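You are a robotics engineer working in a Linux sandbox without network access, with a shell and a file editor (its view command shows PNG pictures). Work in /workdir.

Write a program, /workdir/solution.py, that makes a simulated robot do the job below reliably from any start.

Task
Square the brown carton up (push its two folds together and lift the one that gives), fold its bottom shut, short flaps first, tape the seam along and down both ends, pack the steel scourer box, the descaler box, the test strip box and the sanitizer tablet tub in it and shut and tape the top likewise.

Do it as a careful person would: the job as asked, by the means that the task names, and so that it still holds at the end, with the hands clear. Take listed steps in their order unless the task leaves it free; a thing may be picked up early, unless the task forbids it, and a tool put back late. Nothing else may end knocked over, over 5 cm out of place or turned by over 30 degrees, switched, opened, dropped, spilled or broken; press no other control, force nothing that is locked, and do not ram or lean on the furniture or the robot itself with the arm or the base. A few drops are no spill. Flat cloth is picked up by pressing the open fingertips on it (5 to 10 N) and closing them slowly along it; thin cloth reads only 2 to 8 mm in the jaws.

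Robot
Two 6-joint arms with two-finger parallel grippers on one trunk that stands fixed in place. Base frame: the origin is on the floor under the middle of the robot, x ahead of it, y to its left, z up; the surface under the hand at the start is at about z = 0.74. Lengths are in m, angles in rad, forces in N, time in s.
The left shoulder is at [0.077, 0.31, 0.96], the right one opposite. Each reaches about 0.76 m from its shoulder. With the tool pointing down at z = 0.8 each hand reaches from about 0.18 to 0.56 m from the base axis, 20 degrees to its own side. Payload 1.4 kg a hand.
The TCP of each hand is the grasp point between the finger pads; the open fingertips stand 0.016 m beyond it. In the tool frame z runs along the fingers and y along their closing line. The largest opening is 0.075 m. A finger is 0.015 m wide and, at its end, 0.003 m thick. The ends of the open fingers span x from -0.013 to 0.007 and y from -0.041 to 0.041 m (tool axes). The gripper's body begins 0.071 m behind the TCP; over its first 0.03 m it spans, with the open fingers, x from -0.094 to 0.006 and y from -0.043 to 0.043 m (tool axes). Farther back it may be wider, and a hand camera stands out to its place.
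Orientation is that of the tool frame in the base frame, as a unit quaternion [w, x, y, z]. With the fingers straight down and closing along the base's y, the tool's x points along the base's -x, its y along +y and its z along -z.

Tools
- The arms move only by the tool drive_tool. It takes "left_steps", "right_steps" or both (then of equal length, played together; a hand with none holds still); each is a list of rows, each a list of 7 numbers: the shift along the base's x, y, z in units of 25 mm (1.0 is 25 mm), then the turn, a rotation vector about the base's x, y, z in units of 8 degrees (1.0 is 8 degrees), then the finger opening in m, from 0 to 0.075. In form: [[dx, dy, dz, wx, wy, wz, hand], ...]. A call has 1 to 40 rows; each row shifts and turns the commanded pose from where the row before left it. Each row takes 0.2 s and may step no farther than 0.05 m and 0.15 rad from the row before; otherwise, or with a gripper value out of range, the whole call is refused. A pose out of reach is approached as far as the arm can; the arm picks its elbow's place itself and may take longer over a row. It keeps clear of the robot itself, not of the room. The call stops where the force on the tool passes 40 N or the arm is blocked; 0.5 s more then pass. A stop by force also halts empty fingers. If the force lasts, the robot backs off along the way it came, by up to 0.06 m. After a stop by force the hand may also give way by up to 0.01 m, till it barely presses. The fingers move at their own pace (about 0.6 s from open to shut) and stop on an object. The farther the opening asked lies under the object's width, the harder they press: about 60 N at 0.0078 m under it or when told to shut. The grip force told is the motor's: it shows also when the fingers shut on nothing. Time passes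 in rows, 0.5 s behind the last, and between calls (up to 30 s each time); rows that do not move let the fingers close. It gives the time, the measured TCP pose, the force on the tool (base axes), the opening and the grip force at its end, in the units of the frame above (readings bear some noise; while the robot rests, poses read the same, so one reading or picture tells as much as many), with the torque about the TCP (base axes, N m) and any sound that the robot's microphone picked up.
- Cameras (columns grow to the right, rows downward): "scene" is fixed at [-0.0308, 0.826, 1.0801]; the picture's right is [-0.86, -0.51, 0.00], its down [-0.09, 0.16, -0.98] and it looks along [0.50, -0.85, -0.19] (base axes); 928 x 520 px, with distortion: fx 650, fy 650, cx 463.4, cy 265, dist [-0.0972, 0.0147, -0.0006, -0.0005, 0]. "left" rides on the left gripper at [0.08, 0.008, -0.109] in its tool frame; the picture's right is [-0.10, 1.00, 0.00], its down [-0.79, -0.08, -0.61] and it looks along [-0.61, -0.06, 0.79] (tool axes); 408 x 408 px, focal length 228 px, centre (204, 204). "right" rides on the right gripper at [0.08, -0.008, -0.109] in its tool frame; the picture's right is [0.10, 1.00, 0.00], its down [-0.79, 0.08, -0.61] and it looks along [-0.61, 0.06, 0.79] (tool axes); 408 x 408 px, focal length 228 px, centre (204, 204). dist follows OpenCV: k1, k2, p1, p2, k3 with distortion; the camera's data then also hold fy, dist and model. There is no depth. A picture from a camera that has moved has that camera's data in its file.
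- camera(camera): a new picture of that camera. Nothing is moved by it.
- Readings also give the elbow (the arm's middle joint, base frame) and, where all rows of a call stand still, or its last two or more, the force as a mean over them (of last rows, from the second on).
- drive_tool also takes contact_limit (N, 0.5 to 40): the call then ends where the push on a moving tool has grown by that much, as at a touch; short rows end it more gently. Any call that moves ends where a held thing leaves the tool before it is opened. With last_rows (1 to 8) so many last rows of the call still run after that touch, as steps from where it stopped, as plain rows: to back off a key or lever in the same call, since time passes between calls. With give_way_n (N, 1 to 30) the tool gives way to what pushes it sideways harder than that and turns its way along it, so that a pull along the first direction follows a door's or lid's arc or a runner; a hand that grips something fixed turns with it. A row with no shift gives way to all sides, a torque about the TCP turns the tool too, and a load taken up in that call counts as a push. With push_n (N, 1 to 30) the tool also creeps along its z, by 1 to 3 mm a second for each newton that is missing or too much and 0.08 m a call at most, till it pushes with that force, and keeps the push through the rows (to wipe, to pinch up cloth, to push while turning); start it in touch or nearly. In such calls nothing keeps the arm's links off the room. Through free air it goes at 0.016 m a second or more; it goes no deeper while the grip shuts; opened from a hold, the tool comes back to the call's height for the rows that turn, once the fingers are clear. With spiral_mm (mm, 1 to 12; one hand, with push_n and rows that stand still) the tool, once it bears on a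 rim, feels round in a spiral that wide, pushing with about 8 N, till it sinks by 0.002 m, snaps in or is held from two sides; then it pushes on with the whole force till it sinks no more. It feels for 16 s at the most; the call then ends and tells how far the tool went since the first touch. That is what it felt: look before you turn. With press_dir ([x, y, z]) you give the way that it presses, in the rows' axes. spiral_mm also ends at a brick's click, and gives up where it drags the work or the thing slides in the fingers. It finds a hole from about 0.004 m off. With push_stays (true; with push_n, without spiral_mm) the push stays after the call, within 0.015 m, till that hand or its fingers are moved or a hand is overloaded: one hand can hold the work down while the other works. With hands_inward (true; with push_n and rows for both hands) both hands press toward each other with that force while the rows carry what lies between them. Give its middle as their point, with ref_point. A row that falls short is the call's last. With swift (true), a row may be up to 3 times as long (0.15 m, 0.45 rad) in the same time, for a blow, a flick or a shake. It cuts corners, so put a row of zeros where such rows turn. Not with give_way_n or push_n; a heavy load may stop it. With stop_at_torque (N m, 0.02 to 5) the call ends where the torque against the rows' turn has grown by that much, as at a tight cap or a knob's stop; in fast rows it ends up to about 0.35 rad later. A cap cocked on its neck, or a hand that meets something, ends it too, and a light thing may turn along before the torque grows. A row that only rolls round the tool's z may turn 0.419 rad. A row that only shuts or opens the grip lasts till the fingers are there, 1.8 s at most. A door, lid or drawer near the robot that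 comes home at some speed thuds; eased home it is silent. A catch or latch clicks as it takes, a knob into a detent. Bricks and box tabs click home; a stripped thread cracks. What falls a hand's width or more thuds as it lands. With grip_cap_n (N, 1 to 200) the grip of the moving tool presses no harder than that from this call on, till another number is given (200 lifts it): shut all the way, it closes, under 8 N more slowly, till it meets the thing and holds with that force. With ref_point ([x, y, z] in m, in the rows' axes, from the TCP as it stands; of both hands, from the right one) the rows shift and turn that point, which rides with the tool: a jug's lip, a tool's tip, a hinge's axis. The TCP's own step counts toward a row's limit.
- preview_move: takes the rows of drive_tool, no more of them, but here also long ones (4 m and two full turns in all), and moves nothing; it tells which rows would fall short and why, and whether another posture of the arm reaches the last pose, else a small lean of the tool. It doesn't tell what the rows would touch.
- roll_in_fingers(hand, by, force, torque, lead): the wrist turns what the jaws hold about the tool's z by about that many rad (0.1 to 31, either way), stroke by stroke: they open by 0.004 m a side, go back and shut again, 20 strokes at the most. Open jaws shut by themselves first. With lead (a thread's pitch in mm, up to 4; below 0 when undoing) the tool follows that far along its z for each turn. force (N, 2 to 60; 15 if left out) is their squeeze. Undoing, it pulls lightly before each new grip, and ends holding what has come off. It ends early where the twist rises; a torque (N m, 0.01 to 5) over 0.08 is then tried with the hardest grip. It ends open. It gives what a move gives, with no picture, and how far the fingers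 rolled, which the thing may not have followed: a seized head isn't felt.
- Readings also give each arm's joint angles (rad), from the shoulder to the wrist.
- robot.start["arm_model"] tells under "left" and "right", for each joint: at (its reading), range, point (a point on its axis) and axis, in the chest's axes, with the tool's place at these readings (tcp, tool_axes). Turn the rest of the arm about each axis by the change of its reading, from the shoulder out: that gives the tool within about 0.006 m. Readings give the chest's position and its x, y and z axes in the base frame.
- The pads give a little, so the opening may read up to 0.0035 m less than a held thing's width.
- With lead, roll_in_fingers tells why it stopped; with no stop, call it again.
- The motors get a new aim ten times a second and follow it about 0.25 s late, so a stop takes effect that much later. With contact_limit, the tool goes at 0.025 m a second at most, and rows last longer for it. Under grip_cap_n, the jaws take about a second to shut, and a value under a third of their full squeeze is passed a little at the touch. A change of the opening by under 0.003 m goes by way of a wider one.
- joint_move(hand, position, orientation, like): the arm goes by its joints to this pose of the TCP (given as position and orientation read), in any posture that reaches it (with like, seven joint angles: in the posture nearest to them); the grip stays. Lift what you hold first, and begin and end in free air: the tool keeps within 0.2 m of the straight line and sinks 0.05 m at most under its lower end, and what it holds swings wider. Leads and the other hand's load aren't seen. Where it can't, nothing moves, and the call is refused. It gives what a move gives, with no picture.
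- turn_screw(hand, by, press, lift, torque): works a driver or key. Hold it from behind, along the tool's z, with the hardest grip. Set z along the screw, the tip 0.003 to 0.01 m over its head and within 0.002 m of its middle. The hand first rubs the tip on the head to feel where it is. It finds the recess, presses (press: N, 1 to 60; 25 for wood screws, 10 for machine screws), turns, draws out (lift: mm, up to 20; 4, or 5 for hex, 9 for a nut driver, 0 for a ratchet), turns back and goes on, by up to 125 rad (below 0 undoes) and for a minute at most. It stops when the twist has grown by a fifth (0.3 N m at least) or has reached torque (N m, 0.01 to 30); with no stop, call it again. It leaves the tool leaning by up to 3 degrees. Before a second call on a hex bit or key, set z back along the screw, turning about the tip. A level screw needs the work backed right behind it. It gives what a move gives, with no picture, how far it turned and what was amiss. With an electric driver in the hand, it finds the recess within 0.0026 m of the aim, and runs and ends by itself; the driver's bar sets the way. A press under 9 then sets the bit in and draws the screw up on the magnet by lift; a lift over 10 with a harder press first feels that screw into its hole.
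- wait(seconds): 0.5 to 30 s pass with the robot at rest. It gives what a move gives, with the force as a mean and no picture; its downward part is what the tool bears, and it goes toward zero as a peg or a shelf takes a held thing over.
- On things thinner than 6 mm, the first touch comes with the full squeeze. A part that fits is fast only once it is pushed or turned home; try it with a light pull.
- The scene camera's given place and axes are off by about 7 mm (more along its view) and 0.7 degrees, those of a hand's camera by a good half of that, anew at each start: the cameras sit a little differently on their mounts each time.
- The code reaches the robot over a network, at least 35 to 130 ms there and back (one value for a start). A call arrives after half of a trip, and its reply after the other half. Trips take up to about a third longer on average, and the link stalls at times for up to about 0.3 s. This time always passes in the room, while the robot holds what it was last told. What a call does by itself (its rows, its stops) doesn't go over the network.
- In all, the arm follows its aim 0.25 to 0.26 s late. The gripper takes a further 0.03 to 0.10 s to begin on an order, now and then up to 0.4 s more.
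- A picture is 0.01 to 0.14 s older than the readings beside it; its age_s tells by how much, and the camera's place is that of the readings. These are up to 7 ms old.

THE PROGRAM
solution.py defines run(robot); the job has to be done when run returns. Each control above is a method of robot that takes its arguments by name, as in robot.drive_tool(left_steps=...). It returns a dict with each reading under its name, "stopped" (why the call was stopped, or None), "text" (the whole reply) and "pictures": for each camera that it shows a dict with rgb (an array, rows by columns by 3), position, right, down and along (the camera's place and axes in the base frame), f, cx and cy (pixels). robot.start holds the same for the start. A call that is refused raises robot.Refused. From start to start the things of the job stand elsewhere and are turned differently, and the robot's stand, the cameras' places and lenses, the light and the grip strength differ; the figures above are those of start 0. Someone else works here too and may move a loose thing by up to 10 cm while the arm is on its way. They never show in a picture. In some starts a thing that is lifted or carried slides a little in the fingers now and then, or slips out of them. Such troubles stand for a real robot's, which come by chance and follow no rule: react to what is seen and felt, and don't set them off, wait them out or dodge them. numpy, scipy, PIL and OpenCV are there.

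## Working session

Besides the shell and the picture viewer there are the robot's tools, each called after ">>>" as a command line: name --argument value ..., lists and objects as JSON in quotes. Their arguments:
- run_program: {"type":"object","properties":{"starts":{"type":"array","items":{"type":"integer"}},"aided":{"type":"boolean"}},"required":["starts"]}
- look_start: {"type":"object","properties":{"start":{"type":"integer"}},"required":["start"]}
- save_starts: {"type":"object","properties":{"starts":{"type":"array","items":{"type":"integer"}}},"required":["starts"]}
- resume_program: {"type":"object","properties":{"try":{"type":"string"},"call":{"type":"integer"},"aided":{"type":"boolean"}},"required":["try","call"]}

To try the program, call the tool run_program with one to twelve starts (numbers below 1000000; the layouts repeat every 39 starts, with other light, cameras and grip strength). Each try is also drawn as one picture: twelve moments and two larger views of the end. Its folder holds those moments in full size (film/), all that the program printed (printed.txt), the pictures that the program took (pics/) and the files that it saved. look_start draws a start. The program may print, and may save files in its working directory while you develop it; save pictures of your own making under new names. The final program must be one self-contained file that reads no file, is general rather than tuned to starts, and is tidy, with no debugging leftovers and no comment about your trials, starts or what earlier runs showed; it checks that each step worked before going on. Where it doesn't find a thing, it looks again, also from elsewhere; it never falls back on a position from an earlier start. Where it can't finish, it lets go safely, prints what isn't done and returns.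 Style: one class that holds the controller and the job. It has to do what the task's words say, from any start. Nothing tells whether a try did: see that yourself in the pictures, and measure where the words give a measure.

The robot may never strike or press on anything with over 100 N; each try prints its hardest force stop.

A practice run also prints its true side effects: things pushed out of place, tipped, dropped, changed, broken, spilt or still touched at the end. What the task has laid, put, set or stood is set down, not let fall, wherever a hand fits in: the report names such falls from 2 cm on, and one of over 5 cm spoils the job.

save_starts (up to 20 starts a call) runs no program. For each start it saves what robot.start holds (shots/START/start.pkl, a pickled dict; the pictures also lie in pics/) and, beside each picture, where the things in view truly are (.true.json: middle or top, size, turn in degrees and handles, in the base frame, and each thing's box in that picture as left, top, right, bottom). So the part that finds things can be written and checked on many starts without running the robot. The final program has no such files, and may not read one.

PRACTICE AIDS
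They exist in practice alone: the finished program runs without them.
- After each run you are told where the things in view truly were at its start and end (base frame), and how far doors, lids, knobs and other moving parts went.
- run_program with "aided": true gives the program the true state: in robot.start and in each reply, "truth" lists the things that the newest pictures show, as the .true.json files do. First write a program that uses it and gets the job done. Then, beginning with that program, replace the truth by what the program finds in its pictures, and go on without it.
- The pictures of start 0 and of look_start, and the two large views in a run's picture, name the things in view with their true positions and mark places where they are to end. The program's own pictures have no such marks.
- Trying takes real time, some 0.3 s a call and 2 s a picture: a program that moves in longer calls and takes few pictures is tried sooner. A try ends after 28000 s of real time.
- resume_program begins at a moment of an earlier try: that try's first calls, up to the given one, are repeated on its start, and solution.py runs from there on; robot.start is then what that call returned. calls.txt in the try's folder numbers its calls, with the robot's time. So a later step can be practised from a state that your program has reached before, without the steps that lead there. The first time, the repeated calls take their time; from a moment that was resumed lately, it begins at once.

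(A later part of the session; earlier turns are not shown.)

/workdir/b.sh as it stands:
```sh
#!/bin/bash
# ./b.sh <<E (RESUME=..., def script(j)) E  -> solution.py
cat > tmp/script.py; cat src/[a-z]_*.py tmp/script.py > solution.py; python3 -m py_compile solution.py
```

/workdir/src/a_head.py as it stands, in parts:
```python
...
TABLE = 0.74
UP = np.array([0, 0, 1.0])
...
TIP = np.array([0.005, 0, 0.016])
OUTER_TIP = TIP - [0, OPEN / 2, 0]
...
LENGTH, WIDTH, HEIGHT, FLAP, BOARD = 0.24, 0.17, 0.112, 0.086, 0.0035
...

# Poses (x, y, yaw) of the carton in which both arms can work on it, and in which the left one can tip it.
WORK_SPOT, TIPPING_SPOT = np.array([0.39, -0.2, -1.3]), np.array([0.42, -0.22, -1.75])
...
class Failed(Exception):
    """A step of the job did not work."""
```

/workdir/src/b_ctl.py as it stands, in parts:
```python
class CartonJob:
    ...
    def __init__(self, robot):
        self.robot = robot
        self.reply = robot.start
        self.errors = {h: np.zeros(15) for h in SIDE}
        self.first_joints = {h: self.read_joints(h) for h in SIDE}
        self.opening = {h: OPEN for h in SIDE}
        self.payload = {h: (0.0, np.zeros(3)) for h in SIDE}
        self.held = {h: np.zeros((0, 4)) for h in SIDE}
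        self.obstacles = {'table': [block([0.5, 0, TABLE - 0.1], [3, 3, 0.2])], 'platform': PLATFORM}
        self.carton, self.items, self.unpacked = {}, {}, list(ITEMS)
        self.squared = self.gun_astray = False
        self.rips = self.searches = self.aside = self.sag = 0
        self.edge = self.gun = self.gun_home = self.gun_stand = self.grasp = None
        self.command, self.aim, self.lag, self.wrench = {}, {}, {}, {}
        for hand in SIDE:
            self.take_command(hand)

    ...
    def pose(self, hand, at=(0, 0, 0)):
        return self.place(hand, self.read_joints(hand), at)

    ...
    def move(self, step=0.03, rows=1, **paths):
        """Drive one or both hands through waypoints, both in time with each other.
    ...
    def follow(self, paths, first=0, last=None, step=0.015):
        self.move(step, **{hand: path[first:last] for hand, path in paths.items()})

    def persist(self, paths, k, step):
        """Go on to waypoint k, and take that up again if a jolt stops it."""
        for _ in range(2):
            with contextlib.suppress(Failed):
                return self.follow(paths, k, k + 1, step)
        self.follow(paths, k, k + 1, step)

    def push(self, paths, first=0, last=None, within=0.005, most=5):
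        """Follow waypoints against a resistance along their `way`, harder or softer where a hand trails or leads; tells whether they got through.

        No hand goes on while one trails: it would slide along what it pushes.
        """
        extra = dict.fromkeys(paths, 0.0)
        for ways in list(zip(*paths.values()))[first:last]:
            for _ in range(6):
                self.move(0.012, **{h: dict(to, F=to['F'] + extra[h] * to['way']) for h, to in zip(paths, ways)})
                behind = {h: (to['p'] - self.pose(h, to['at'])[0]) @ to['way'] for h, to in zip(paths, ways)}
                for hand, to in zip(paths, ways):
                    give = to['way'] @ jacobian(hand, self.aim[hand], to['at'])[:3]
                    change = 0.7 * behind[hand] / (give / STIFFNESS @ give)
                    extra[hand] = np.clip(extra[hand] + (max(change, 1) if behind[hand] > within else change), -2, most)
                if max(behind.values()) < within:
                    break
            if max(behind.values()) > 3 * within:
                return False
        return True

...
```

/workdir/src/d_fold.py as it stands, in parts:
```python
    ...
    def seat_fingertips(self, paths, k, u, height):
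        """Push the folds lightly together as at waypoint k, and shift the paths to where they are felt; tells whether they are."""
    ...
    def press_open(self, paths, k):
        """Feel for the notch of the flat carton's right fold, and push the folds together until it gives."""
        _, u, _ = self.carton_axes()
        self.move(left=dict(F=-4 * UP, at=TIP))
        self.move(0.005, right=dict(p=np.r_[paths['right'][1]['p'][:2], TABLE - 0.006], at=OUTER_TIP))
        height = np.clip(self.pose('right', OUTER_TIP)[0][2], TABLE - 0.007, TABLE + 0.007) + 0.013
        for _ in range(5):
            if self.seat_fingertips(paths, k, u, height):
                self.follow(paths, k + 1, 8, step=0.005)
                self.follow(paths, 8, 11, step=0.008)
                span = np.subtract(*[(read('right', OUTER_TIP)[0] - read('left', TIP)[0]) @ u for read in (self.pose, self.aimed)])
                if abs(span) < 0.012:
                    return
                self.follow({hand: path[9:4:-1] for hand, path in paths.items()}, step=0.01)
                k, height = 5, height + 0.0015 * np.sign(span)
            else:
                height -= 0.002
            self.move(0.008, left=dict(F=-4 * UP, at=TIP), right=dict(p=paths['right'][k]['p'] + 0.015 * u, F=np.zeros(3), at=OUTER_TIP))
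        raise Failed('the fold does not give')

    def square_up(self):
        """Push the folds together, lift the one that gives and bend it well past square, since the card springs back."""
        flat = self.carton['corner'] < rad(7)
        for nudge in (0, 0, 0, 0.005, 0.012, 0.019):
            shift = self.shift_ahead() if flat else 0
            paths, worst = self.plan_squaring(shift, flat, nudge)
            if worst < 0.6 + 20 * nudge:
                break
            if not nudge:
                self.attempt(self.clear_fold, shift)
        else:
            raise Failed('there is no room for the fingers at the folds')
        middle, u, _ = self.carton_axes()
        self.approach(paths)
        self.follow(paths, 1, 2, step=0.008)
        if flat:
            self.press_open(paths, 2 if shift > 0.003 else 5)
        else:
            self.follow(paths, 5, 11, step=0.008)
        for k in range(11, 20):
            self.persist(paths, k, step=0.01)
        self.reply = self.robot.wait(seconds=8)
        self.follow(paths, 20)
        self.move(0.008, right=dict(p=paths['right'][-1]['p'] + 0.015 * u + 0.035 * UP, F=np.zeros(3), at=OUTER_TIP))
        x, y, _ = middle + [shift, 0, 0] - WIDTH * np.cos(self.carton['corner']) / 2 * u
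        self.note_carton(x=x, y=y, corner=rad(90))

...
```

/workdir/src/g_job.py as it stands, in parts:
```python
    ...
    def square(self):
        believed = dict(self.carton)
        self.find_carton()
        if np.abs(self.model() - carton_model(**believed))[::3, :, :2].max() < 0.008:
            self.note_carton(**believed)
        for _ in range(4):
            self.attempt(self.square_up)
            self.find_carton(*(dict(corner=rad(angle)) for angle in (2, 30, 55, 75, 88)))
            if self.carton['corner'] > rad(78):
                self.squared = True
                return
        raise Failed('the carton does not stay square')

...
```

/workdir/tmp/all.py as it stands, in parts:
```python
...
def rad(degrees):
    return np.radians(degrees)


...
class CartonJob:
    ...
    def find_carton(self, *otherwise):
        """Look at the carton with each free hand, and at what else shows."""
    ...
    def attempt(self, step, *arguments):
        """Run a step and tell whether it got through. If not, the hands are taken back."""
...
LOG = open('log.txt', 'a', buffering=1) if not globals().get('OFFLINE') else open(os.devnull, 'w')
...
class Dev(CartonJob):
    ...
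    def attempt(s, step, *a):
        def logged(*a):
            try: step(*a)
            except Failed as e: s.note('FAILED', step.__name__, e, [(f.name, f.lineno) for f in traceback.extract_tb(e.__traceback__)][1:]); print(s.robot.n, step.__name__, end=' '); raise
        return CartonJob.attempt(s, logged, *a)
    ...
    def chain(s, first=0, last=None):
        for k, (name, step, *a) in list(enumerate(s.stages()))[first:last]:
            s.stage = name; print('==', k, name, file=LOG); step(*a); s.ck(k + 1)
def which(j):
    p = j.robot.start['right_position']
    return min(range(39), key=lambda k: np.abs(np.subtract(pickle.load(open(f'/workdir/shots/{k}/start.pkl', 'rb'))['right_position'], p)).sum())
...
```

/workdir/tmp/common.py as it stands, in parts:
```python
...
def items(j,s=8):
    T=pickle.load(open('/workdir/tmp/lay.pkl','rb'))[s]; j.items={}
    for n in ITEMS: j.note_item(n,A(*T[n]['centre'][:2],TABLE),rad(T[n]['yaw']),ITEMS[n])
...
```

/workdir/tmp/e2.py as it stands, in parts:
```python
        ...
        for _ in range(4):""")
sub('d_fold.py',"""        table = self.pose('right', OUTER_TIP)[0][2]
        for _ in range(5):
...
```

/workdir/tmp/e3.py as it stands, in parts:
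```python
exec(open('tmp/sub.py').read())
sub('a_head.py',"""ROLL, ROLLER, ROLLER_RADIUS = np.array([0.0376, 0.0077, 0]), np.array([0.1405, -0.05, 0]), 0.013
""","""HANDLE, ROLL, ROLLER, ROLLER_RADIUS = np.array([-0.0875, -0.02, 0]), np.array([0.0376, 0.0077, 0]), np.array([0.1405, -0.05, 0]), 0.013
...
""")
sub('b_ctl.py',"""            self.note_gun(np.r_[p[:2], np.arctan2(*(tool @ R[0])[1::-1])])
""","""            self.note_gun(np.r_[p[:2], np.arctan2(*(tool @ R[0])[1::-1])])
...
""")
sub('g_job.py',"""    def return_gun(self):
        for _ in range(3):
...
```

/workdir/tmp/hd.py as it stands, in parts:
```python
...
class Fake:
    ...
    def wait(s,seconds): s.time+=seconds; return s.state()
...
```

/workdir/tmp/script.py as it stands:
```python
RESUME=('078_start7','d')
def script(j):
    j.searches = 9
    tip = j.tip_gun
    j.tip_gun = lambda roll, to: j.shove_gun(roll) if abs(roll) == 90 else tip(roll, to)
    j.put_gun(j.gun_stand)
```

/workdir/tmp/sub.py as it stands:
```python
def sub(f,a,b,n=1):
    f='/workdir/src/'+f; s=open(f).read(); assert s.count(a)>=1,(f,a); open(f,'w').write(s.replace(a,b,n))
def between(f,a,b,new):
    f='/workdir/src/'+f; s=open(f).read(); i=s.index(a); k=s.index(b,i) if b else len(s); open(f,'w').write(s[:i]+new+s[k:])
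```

View /workdir/tmp/v.png

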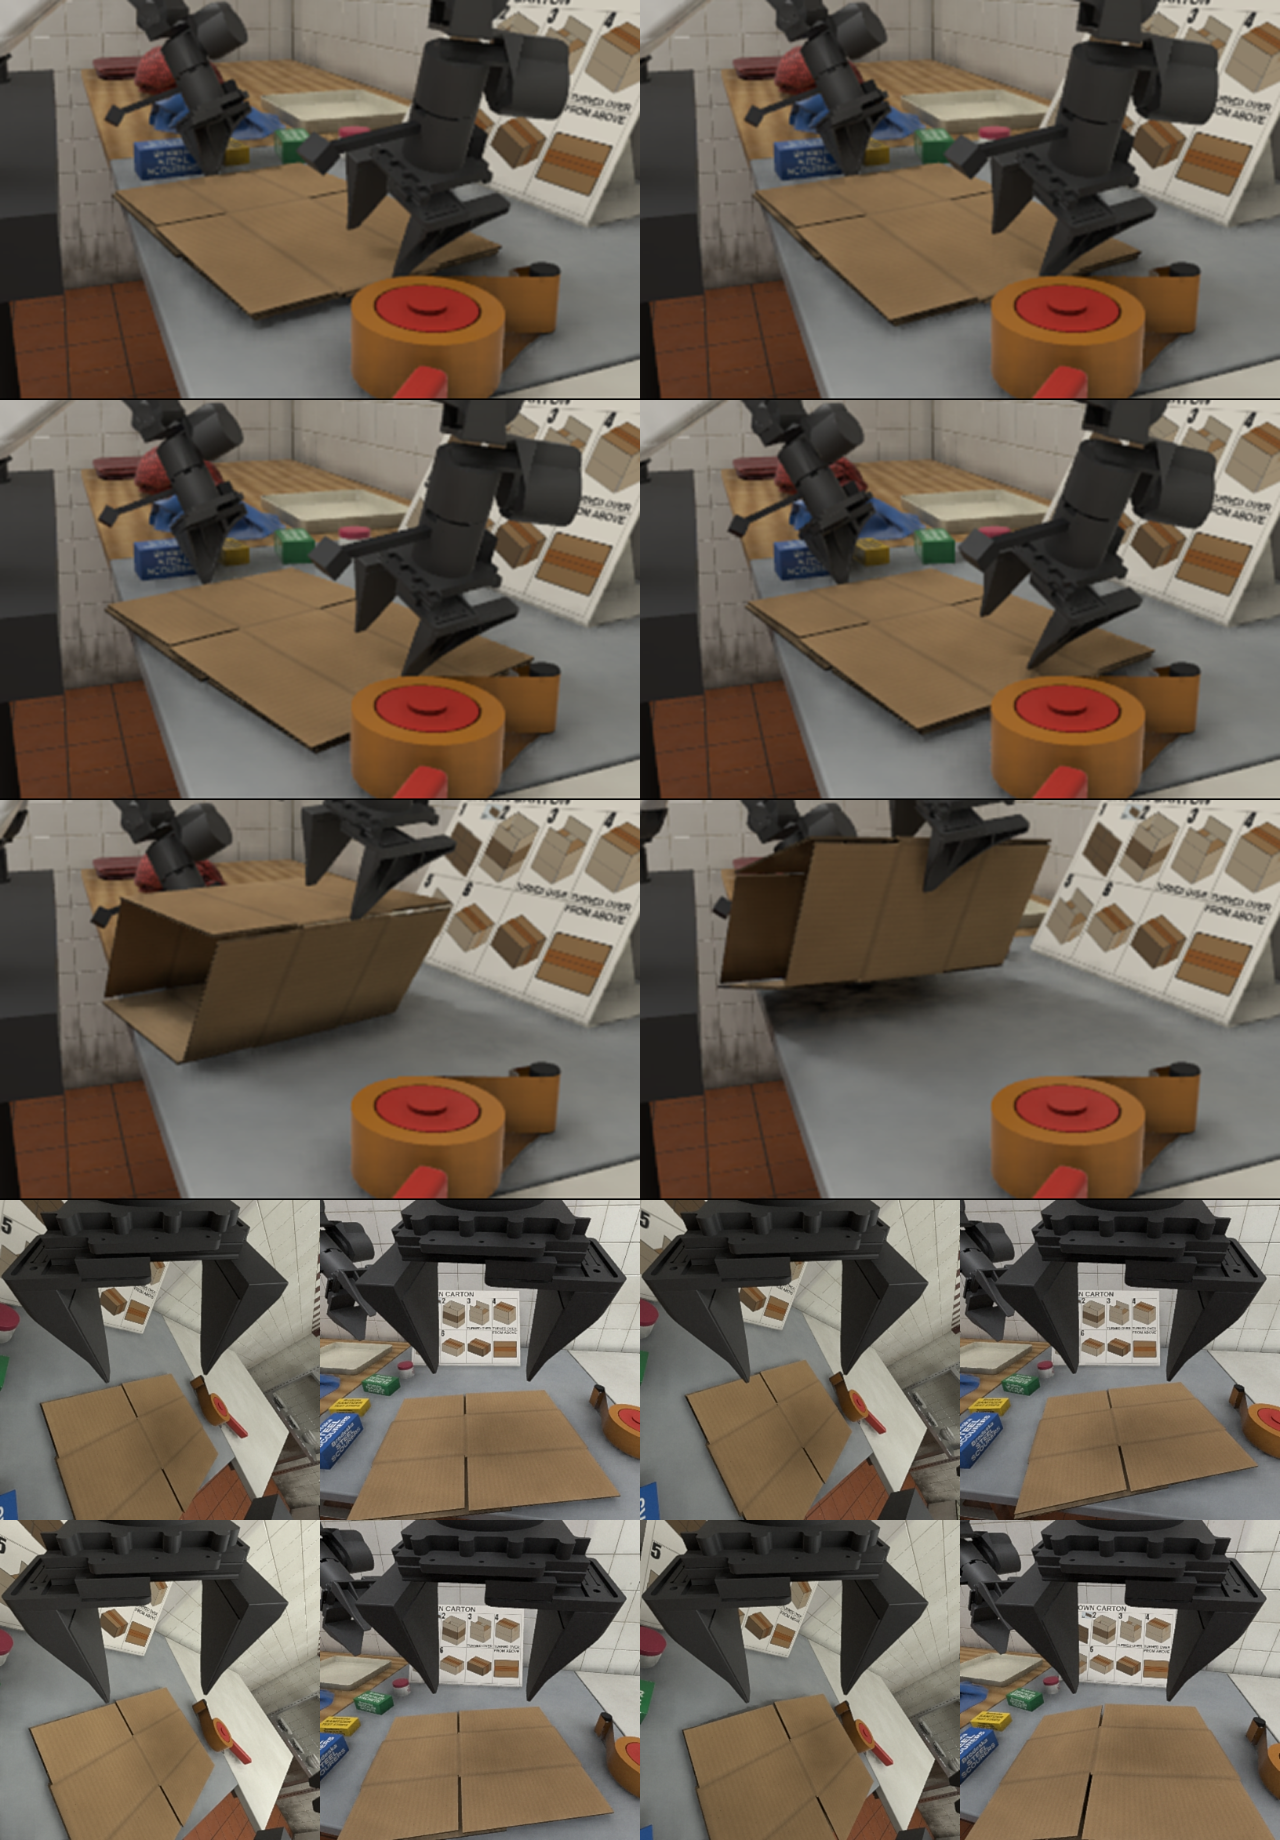

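```bash
cd /workdir; python3 - <<'E'
import glob
for s in (47,48,49,50,52,55,57,58,60,62,63,65):
    C=[l.split() for l in open(f'runs/082_start{s}/calls.txt')]
    w=next((k for k,c in enumerate(C) if c[3]=='wait'),None)
    cams=[k for k,c in enumerate(C) if c[3]=='camera' and k<(w or 200)]
    js=[int(c[0]) for c in C if c[3]=='joint_move']
    print(s,'calls from look to wait',w and w-cams[-1],'wait at',w,'joint moves',js[:24])
E
./b.sh <<'E'
RESUME=None
def script(j):
    Dev.hover = False
    j.chain(0, 2)
    j.find_carton()
    j.attempt(j.square_up); j.find_carton(*(dict(corner=rad(angle)) for angle in (2, 30, 55, 75, 88)))
E
```

```text
47 calls from look to wait 24 wait at 64 joint moves []
48 calls from look to wait 30 wait at 70 joint moves []
49 calls from look to wait 22 wait at 61 joint moves [325, 326, 328, 329]
50 calls from look to wait 45 wait at 112 joint moves [24, 25]
52 calls from look to wait 24 wait at 69 joint moves [291, 293, 311, 312, 314, 315, 488, 489, 491, 492, 528, 529, 531, 532]
55 calls from look to wait 20 wait at 57 joint moves [364, 365, 367, 369]
57 calls from look to wait 24 wait at 66 joint moves []
58 calls from look to wait 24 wait at 64 joint moves [132, 133, 135, 137, 177, 178, 180, 181, 590, 591, 593, 594]
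60 calls from look to wait 24 wait at 62 joint moves [116, 117, 119, 121, 251, 252]
62 calls from look to wait 16 wait at 178 joint moves [95, 97, 124, 125, 127, 129, 148, 149, 151, 152, 154, 155, 157, 159, 172, 173, 189, 190]
63 calls from look to wait 24 wait at 65 joint moves []
65 calls from look to wait 33 wait at 72 joint moves [319, 320]
```

>>> run_program --starts '[62,50,65]' --aided true

```text
start 62: the program ran to its end; ended at 157 s after 70 calls; force stops 0; side effects: none; picture: runs/083_start62/film.png
truly, at the start (base frame, m): brown carton middle [0.363, -0.136, 0.742], turned -79.0 degrees; steel scourer box middle [0.319, 0.073, 0.762], turned 4.0 degrees; brown carton inside top [0.315, -0.145, 0.828], turned -79.0 degrees; descaler box middle [0.52, 0.099, 0.758], turned -98.0 degrees; test strip box middle [0.418, 0.117, 0.753], turned -83.0 degrees; sanitizer tablet tub middle [0.61, 0.065, 0.762], turned 38.0 degrees; brown carton back wall middle [0.396, -0.302, 0.752], turned to 178.0 degrees (shut 90.0, open 0.0); brown carton front bottom flap middle [0.266, -0.155, 0.742], turned to 0.0 degrees (shut 90.0, open 0.0); brown carton back bottom flap middle [0.299, -0.321, 0.752], turned to 0.0 degrees (shut 90.0, open 0.0); brown carton left wall middle [0.356, -0.101, 0.749], turned to 2.0 degrees (shut 90.0, open 0.0); brown carton left bottom flap middle [0.263, -0.12, 0.749], turned to 0.0 degrees (shut 90.0, open 0.0); brown carton right wall middle [0.403, -0.337, 0.745], turned to 2.0 degrees (shut 90.0, open 0.0); brown carton right bottom flap middle [0.31, -0.355, 0.745], turned to -0.0 degrees (shut 90.0, open 0.0); brown carton front top flap middle [0.46, -0.116, 0.742], turned to 0.0 degrees (shut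 90.0, open 0.0); brown carton back top flap middle [0.493, -0.283, 0.752], turned to 0.0 degrees (shut 90.0, open 0.0); brown carton left top flap middle [0.45, -0.083, 0.749], turned to 0.0 degrees (shut 90.0, open 0.0)
truly, at the end (base frame, m): brown carton middle [0.383, -0.159, 0.742], turned -80.0 degrees; steel scourer box middle [0.319, 0.073, 0.762], turned 4.0 degrees; descaler box middle [0.52, 0.099, 0.758], turned -98.0 degrees; test strip box middle [0.418, 0.117, 0.753], turned -83.0 degrees; sanitizer tablet tub middle [0.61, 0.065, 0.762], turned 38.0 degrees; brown carton back bottom flap middle [0.284, -0.169, 0.915], turned to 0.1 degrees (shut 90.0, open 0.0); brown carton back wall middle [0.381, -0.151, 0.915], turned to 87.3 degrees (shut 90.0, open 0.0); brown carton right bottom flap middle [0.31, -0.292, 0.828], turned to -0.0 degrees (shut 90.0, open 0.0); brown carton left top flap middle [0.453, -0.019, 0.829], turned to 0.0 degrees (shut 90.0, open 0.0); brown carton left wall middle [0.36, -0.036, 0.829], turned to 92.7 degrees (shut 90.0, open 0.0); brown carton left bottom flap middle [0.267, -0.053, 0.829], turned to 0.0 degrees (shut 90.0, open 0.0); brown carton back top flap middle [0.478, -0.134, 0.915], turned to 0.1 degrees (shut 90.0, open 0.0); brown carton right wall middle [0.404, -0.275, 0.829], turned to 92.7 degrees (shut 90.0, open 0.0); brown carton front bottom flap middle [0.285, -0.177, 0.743], turned to 1.2 degrees (shut 90.0, open 0.0); brown carton right top flap middle [0.497, -0.258, 0.828], turned to -0.0 degrees (shut 90.0, open 0.0); blue tea towel middle [0.432, 0.352, 0.764], its own corners [[0.37, 0.448, 0.742], [0.388, 0.317, 0.741], [0.412, 0.25, 0.742], [0.568, 0.431, 0.742]], 27% lying open
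truly, parts that move: brown carton back wall turns from 90 (shut) to 0 (open) degrees: 178 at the start, 45 to 178 on the way, 87.3 at the end; brown carton front bottom flap turns from 90 (shut) to 0 (open) degrees: 0 at the start, 0 to 1.2 on the way, 1.2 at the end; brown carton back bottom flap turns from 90 (shut) to 0 (open) degrees: 0 at the start, 0 to 0.1 on the way, 0.1 at the end; brown carton left wall turns from 90 (shut) to 0 (open) degrees: 2 at the start, 2 to 135 on the way, 92.7 at the end; brown carton left bottom flap turns from 90 (shut) to 0 (open) degrees: 0 at the start, 0 to 0 on the way, 0 at the end; brown carton right wall turns from 90 (shut) to 0 (open) degrees: 2 at the start, 2 to 135 on the way, 92.7 at the end; brown carton right bottom flap turns from 90 (shut) to 0 (open) degrees: -0 at the start, -0 to -0 on the way, -0 at the end; brown carton front top flap turns from 90 (shut) to 0 (open) degrees: 0 at the start, 0 to 0 on the way, 0 at the end
done 70

start 50: the program ran to its end; ended at 157 s after 74 calls; force stops 0; side effects: none; picture: runs/083_start50/film.png
truly, at the start (base frame, m): brown carton middle [0.48, -0.067, 0.742], turned -95.0 degrees; steel scourer box middle [0.375, 0.163, 0.762], turned 97.0 degrees; brown carton inside top [0.431, -0.063, 0.828], turned -95.0 degrees; descaler box middle [0.578, 0.14, 0.758], turned -84.0 degrees; test strip box middle [0.463, 0.138, 0.753], turned 97.0 degrees; sanitizer tablet tub middle [0.663, 0.139, 0.762], turned 7.0 degrees; brown carton front bottom flap middle [0.382, -0.058, 0.742], turned to 0.0 degrees (shut 90.0, open 0.0); brown carton left bottom flap middle [0.389, -0.024, 0.749], turned to 0.0 degrees (shut 90.0, open 0.0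); brown carton back bottom flap middle [0.367, -0.228, 0.752], turned to 0.0 degrees (shut 90.0, open 0.0); brown carton right bottom flap middle [0.368, -0.263, 0.745], turned to -0.0 degrees (shut 90.0, open 0.0); brown carton left wall middle [0.483, -0.032, 0.749], turned to 2.0 degrees (shut 90.0, open 0.0); brown carton back wall middle [0.465, -0.236, 0.752], turned to 178.0 degrees (shut 90.0, open 0.0); blue tea towel middle [0.482, 0.402, 0.764], its own corners [[0.42, 0.498, 0.742], [0.437, 0.367, 0.741], [0.462, 0.301, 0.742], [0.618, 0.482, 0.742]], 27% lying open; brown carton left top flap middle [0.578, -0.04, 0.749], turned to 0.0 degrees (shut 90.0, open 0.0); brown carton front top flap middle [0.579, -0.076, 0.742], turned to 0.0 degrees (shut 90.0, open 0.0); brown carton back top flap middle [0.564, -0.245, 0.752], turned to 0.0 degrees (shut 90.0, open 0.0)
truly, at the end (base frame, m): brown carton middle [0.474, -0.089, 0.742], turned -94.0 degrees; steel scourer box middle [0.375, 0.163, 0.762], turned 97.0 degrees; descaler box middle [0.578, 0.14, 0.758], turned -84.0 degrees; test strip box middle [0.463, 0.138, 0.753], turned 97.0 degrees; sanitizer tablet tub middle [0.663, 0.139, 0.762], turned 7.0 degrees; brown carton back bottom flap middle [0.376, -0.074, 0.915], turned to 0.1 degrees (shut 90.0, open 0.0); brown carton back wall middle [0.474, -0.081, 0.915], turned to 87.4 degrees (shut 90.0, open 0.0); brown carton right bottom flap middle [0.371, -0.2, 0.828], turned to -0.0 degrees (shut 90.0, open 0.0); brown carton left bottom flap middle [0.388, 0.044, 0.829], turned to 0.0 degrees (shut 90.0, open 0.0); brown carton left wall middle [0.483, 0.037, 0.829], turned to 92.6 degrees (shut 90.0, open 0.0); brown carton right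 wall middle [0.466, -0.206, 0.829], turned to 92.6 degrees (shut 90.0, open 0.0); brown carton back top flap middle [0.573, -0.087, 0.915], turned to 0.1 degrees (shut 90.0, open 0.0); brown carton left top flap middle [0.577, 0.03, 0.829], turned to 0.0 degrees (shut 90.0, open 0.0); brown carton front bottom flap middle [0.375, -0.082, 0.742], turned to 0.0 degrees (shut 90.0, open 0.0); brown carton right top flap middle [0.56, -0.213, 0.828], turned to -0.0 degrees (shut 90.0, open 0.0); blue tea towel middle [0.482, 0.402, 0.764], its own corners [[0.42, 0.498, 0.742], [0.437, 0.367, 0.741], [0.462, 0.301, 0.742], [0.618, 0.482, 0.742]], 27% lying open
truly, parts that move: brown carton front bottom flap turns from 90 (shut) to 0 (open) degrees: 0 at the start, 0 to 0 on the way, 0 at the end; brown carton left bottom flap turns from 90 (shut) to 0 (open) degrees: 0 at the start, 0 to 0 on the way, 0 at the end; brown carton back bottom flap turns from 90 (shut) to 0 (open) degrees: 0 at the start, 0 to 0.1 on the way, 0.1 at the end; brown carton right bottom flap turns from 90 (shut) to 0 (open) degrees: -0 at the start, -0 to -0 on the way, -0 at the end; brown carton left wall turns from 90 (shut) to 0 (open) degrees: 2 at the start, 2 to 135 on the way, 92.6 at the end; brown carton back wall turns from 90 (shut) to 0 (open) degrees: 178 at the start, 45 to 178 on the way, 87.4 at the end; brown carton left top flap turns from 90 (shut) to 0 (open) degrees: 0 at the start, 0 to 0 on the way, 0 at the end; brown carton front top flap turns from 90 (shut) to 0 (open) degrees: 0 at the start, 0 to 0 on the way, 0 at the end
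done 74

start 65: the program ran to its end; ended at 156 s after 68 calls; force stops 0; side effects: none; picture: runs/083_start65/film.png
truly, at the start (base frame, m): brown carton middle [0.39, -0.165, 0.742], turned -90.0 degrees; steel scourer box middle [0.269, 0.087, 0.762], turned 118.0 degrees; brown carton inside top [0.34, -0.165, 0.828], turned -90.0 degrees; descaler box middle [0.452, 0.06, 0.758], turned -88.0 degrees; test strip box middle [0.606, 0.015, 0.753], turned 98.0 degrees; sanitizer tablet tub middle [0.532, 0.042, 0.762], turned 27.0 degrees; brown carton left wall middle [0.39, -0.13, 0.749], turned to 2.0 degrees (shut 90.0, open 0.0); brown carton left bottom flap middle [0.295, -0.13, 0.749], turned to 0.0 degrees (shut 90.0, open 0.0); brown carton front bottom flap middle [0.291, -0.165, 0.742], turned to 0.0 degrees (shut 90.0, open 0.0); brown carton left top flap middle [0.485, -0.13, 0.749], turned to 0.0 degrees (shut 90.0, open 0.0); brown carton front top flap middle [0.489, -0.165, 0.742], turned to 0.0 degrees (shut 90.0, open 0.0); brown carton back wall middle [0.39, -0.335, 0.752], turned to 178.0 degrees (shut 90.0, open 0.0); brown carton back bottom flap middle [0.291, -0.335, 0.752], turned to 0.0 degrees (shut 90.0, open 0.0); brown carton back top flap middle [0.489, -0.335, 0.752], turned to 0.0 degrees (shut 90.0, open 0.0); blue tea towel middle [0.382, 0.302, 0.764], its own corners [[0.32, 0.398, 0.742], [0.338, 0.267, 0.741], [0.362, 0.2, 0.742], [0.518, 0.381, 0.742]], 27% lying open; red tape gun middle [0.399, -0.54, 0.769], turned 0.0 degrees
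truly, at the end (base frame, m): brown carton middle [0.39, -0.183, 0.742], turned -89.0 degrees; steel scourer box middle [0.269, 0.087, 0.762], turned 118.0 degrees; descaler box middle [0.452, 0.06, 0.758], turned -88.0 degrees; test strip box middle [0.606, 0.015, 0.753], turned 98.0 degrees; sanitizer tablet tub middle [0.532, 0.042, 0.762], turned 27.0 degrees; brown carton back bottom flap middle [0.291, -0.177, 0.915], turned to 0.0 degrees (shut 90.0, open 0.0); brown carton back wall middle [0.39, -0.175, 0.915], turned to 87.4 degrees (shut 90.0, open 0.0); brown carton right bottom flap middle [0.298, -0.303, 0.828], turned to -0.0 degrees (shut 90.0, open 0.0); brown carton left wall middle [0.388, -0.057, 0.829], turned to 92.6 degrees (shut 90.0, open 0.0); brown carton left bottom flap middle [0.293, -0.059, 0.829], turned to 0.0 degrees (shut 90.0, open 0.0); brown carton left top flap middle [0.483, -0.055, 0.829], turned to 0.0 degrees (shut 90.0, open 0.0); brown carton right wall middle [0.392, -0.301, 0.829], turned to 92.6 degrees (shut 90.0, open 0.0); brown carton back top flap middle [0.489, -0.173, 0.915], turned to 0.0 degrees (shut 90.0, open 0.0); brown carton front bottom flap middle [0.291, -0.185, 0.742], turned to 0.0 degrees (shut 90.0, open 0.0); brown carton right top flap middle [0.487, -0.299, 0.828], turned to -0.0 degrees (shut 90.0, open 0.0); blue tea towel middle [0.382, 0.302, 0.764], its own corners [[0.32, 0.398, 0.742], [0.338, 0.267, 0.741], [0.362, 0.2, 0.742], [0.518, 0.381, 0.742]], 27% lying open
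truly, parts that move: brown carton left wall turns from 90 (shut) to 0 (open) degrees: 2 at the start, 2 to 135 on the way, 92.6 at the end; brown carton left bottom flap turns from 90 (shut) to 0 (open) degrees: 0 at the start, 0 to 0 on the way, 0 at the end; brown carton front bottom flap turns from 90 (shut) to 0 (open) degrees: 0 at the start, 0 to 0 on the way, 0 at the end; brown carton left top flap turns from 90 (shut) to 0 (open) degrees: 0 at the start, 0 to 0 on the way, 0 at the end; brown carton front top flap turns from 90 (shut) to 0 (open) degrees: 0 at the start, 0 to 0 on the way, 0 at the end; brown carton back wall turns from 90 (shut) to 0 (open) degrees: 178 at the start, 45 to 178 on the way, 87.4 at the end; brown carton back bottom flap turns from 90 (shut) to 0 (open) degrees: 0 at the start, 0 to 0 on the way, 0 at the end; brown carton back top flap turns from 90 (shut) to 0 (open) degrees: 0 at the start, 0 to 0 on the way, 0 at the end
done 68
```

```bash
cd /workdir; for s in 62 50 65; do echo "=== $s"; sed -n '/CK 2/,$p' runs/083_start$s/log.txt | cut -c1-170 | grep -v "square_up 1[1-9]"; done
```

```text
=== 62
CK 2 36 t=85
   40 carton True 0 0.99 0.3s at [377, -224] [-78, -90, 2] [1, 2, 1, 1] moved [-1, 0] 0
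   40    true: err [-2, -5] [1, 0] z 1 {}
   40 plan plan_squaring -0.000336 -0.03 0.114 10.5 -27.3 3.58e-18 18 -40 0.0963 4.62 0.00237 4.99 | 0.07 0.5s 
   42 square_up 1 2 l [-2, 2, -1] r [0, 0, -3]
   52 seat True h [12] l [-11, -1, -2] r [-8, 0, -2] z [-4]
   53 press_open 3 8 l [-2, 0, 1] r [-4, 4, -9]
   54 press_open 8 11 l [-4, 2, 0] r [-3, -1, -5]
   65 square_up 20 None l [-3, 0, -3] r [-4, 6, -2]
   70 carton True 0 0.82 1.3s at [382, -161] [-79, -90, 93] [0, 2, 0, -1] moved [-8, -21] -1
   70    true: err [0, -6] [1, 0] z 0 {'left wall': 93}
=== 50
CK 2 40 t=90
   44 carton True 0 1.0 0.3s at [469, -148] [-96, -90, 1] [2, 0, 0, 0] moved [0, 0] 0
   44    true: err [-4, 3] [-1, -1] z 1 {}
   44 plan plan_squaring 0 -0.03 0 13 -31 0 18 -40 0 5 0 5 | 0.00 0.1s 
   46 square_up 1 2 l [-1, 1, 2] r [1, 0, 2]
   56 seat True h [10] l [-7, -2, 0] r [-5, 2, -1] z [-1]
   57 press_open 6 8 l [-1, -5, 2] r [-4, 5, -8]
   58 press_open 8 11 l [0, -1, 0] r [-5, -3, -6]
   69 square_up 20 None l [-1, 2, -2] r [-2, 1, -9]
   74 carton True 0 0.75 1.4s at [473, -83] [-95, -90, 93] [2, 0, 0, 0] moved [-5, -19] 1
   74    true: err [-1, 2] [-1, 0] z 0 {'left wall': 93}
=== 65
CK 2 37 t=88
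   41 carton True 0 1.0 0.3s at [393, -247] [-90, -90, 2] [1, 0, 1, 1] moved [-1, 1] 0
   41    true: err [3, 3] [0, 0] z 1 {}
   41 plan plan_squaring -0.0172 -0.03 1.6e-18 13 -31 2.5e-17 18 -40 -2.93 27.2 -0.0667 5.51 | 0.19 0.8s 
   43 square_up 1 2 l [-1, 1, 0] r [-1, 1, 1]
   50 seat True h [15] l [-7, 0, 1] r [0, 1, 4] z [-1]
   51 press_open 6 8 l [0, -4, 1] r [-1, 2, -3]
   52 press_open 8 11 l [1, -2, 0] r [2, 0, -1]
   63 square_up 20 None l [-2, 1, -4] r [0, 6, -3]
   68 carton True 0 0.78 1.5s at [392, -177] [-89, -90, 94] [-2, 0, 2, 2] moved [-1, -15] 1
   68    true: err [2, 2] [0, 1] z 0 {'left wall': 93}
```

```bash
cd /workdir; python3 - <<'E'
exec(open('tmp/sub.py').read())
between('d_fold.py',"        height = np.clip(self.pose('right', OUTER_TIP)[0][2], TABLE - 0.007","    def square_up",'''        level = np.clip(self.pose('right', OUTER_TIP)[0][2], TABLE - 0.007, TABLE + 0.007)
        if self.carton['corner'] > rad(4):
            level += WIDTH * np.sin(self.carton['corner'] - rad(2))
        for _ in range(5):
            if self.seat_fingertips(paths, k, u, level + self.notch):
                self.follow(paths, k + 1, 8, step=0.005)
                self.follow(paths, 8, 11, step=0.008)
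                span = np.subtract(*[(read('right', OUTER_TIP)[0] - read('left', TIP)[0]) @ u for read in (self.pose, self.aimed)])
                if abs(span) < 0.012:
                    return
                self.follow({hand: path[9:4:-1] for hand, path in paths.items()}, step=0.01)
                k, self.notch = 5, self.notch + 0.0015 * np.sign(span)
                if span < 0:
                    break
            else:
                self.notch -= 0.002
            self.move(0.008, left=dict(F=-4 * UP, at=TIP), right=dict(p=paths['right'][k]['p'] + 0.015 * u, F=np.zeros(3), at=OUTER_TIP))
        self.notch = np.clip(self.notch, NOTCH - 0.003, NOTCH + 0.002)
        raise Failed('the fold does not give')

''')
sub('d_fold.py',"flat = self.carton['corner'] < rad(7)","flat = self.carton['corner'] < rad(25)")
sub('d_fold.py',"""            self.persist(paths, k, step=0.01)
        self.reply = self.robot.wait(seconds=8)""","""            try:
                self.persist(paths, k, step=0.01)
            except Failed:
                self.follow(dict(right=paths['right']), k, k + 1, step=0.01)
        self.reply = self.robot.wait(seconds=8)""")
sub('a_head.py',"# Poses (x, y, yaw) of the carton in which","# Height over the table at which a fingertip meets the notch of the flat carton's right fold.\nNOTCH = 0.013\n\n# Poses (x, y, yaw) of the carton in which")
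sub('b_ctl.py',"        self.edge = self.gun =","        self.notch = NOTCH\n        self.edge = self.gun =")
sub('g_job.py',"""        for _ in range(4):
            self.attempt(self.square_up)
            self.find_carton(*(dict(corner=rad(angle)) for angle in (2, 30, 55, 75, 88)))""","""        for _ in range(6):
            self.attempt(self.square_up)
            self.find_carton(*(dict(corner=rad(angle)) for angle in (2, 14, 30, 55, 75, 88)))""")
E
grep -n "def find_carton" -A28 src/c_see.py
./b.sh <<'E'
RESUME=None
def script(j):
    k = which(j); print('which', k, file=LOG)
    j.chain(0, 2)
    if k in (8, 23, 16):
        last = {8: 11, 23: 12, 16: 12}[k]; persist = j.persist
        def cut(paths, n, step):
            if n == last:
                del j.persist; raise j.robot.Refused('cut')
            persist(paths, n, step)
        j.persist = cut
    else: j.notch = {26: .016, 9: .009}.get(k, .016)
    j.square()
E
```

```text
239:    def find_carton(self, *otherwise):
240-        """Look at the carton with each free hand, and at what else shows."""
241-        hands, views = [hand for hand in SIDE if not len(self.held[hand])], []
242-        for angles in CARTON_VIEWS:
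243-            with contextlib.suppress(Failed):
244-                views += self.look_at(self.model().mean((0, 1)), **{hand: angles[hand] for hand in hands})
245-                if self.make_out_carton(views, otherwise):
246-                    for name in self.unpacked:
247-                        self.make_out_item(views, name, beyond=0.03)
248-                    return views
249-        raise Failed('the carton cannot be made out')
250-
251-    def find_tape(self):
252-        """Look at the shut carton; tells which places of its seam are taped, from right to left. Without tape the flaps stand ajar."""
253-        views = self.find_carton(*self.foldings([52, 90], [90]))
254-        top, way = self.seam()
255-        taped = shows_tape(views, top + np.outer(np.linspace(-0.095, 0.095, 11), way), np.cross(UP, way))
256-        self.note_carton(**{upper_end(self.carton): pairs(90 if taped.sum() > 2 else 52, 90)})
257-        return taped
258-
259-    def find_packed(self):
260-        """Look into the carton from above, and strike off the items that are in it."""
261-        middle, u, v = self.carton_axes()
262-        view, = self.look_at(np.r_[middle[:2], TABLE + 0.03], right=INSIDE_VIEW)
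263-        for name in self.unpacked[:]:
264-            if any((np.abs((p - middle) @ np.c_[u, v]) < [END, FLANK]).all() for p, _ in patches(view, name)):
265-                self.unpacked.remove(name)
266-                self.obstacles.pop(name, None)
```

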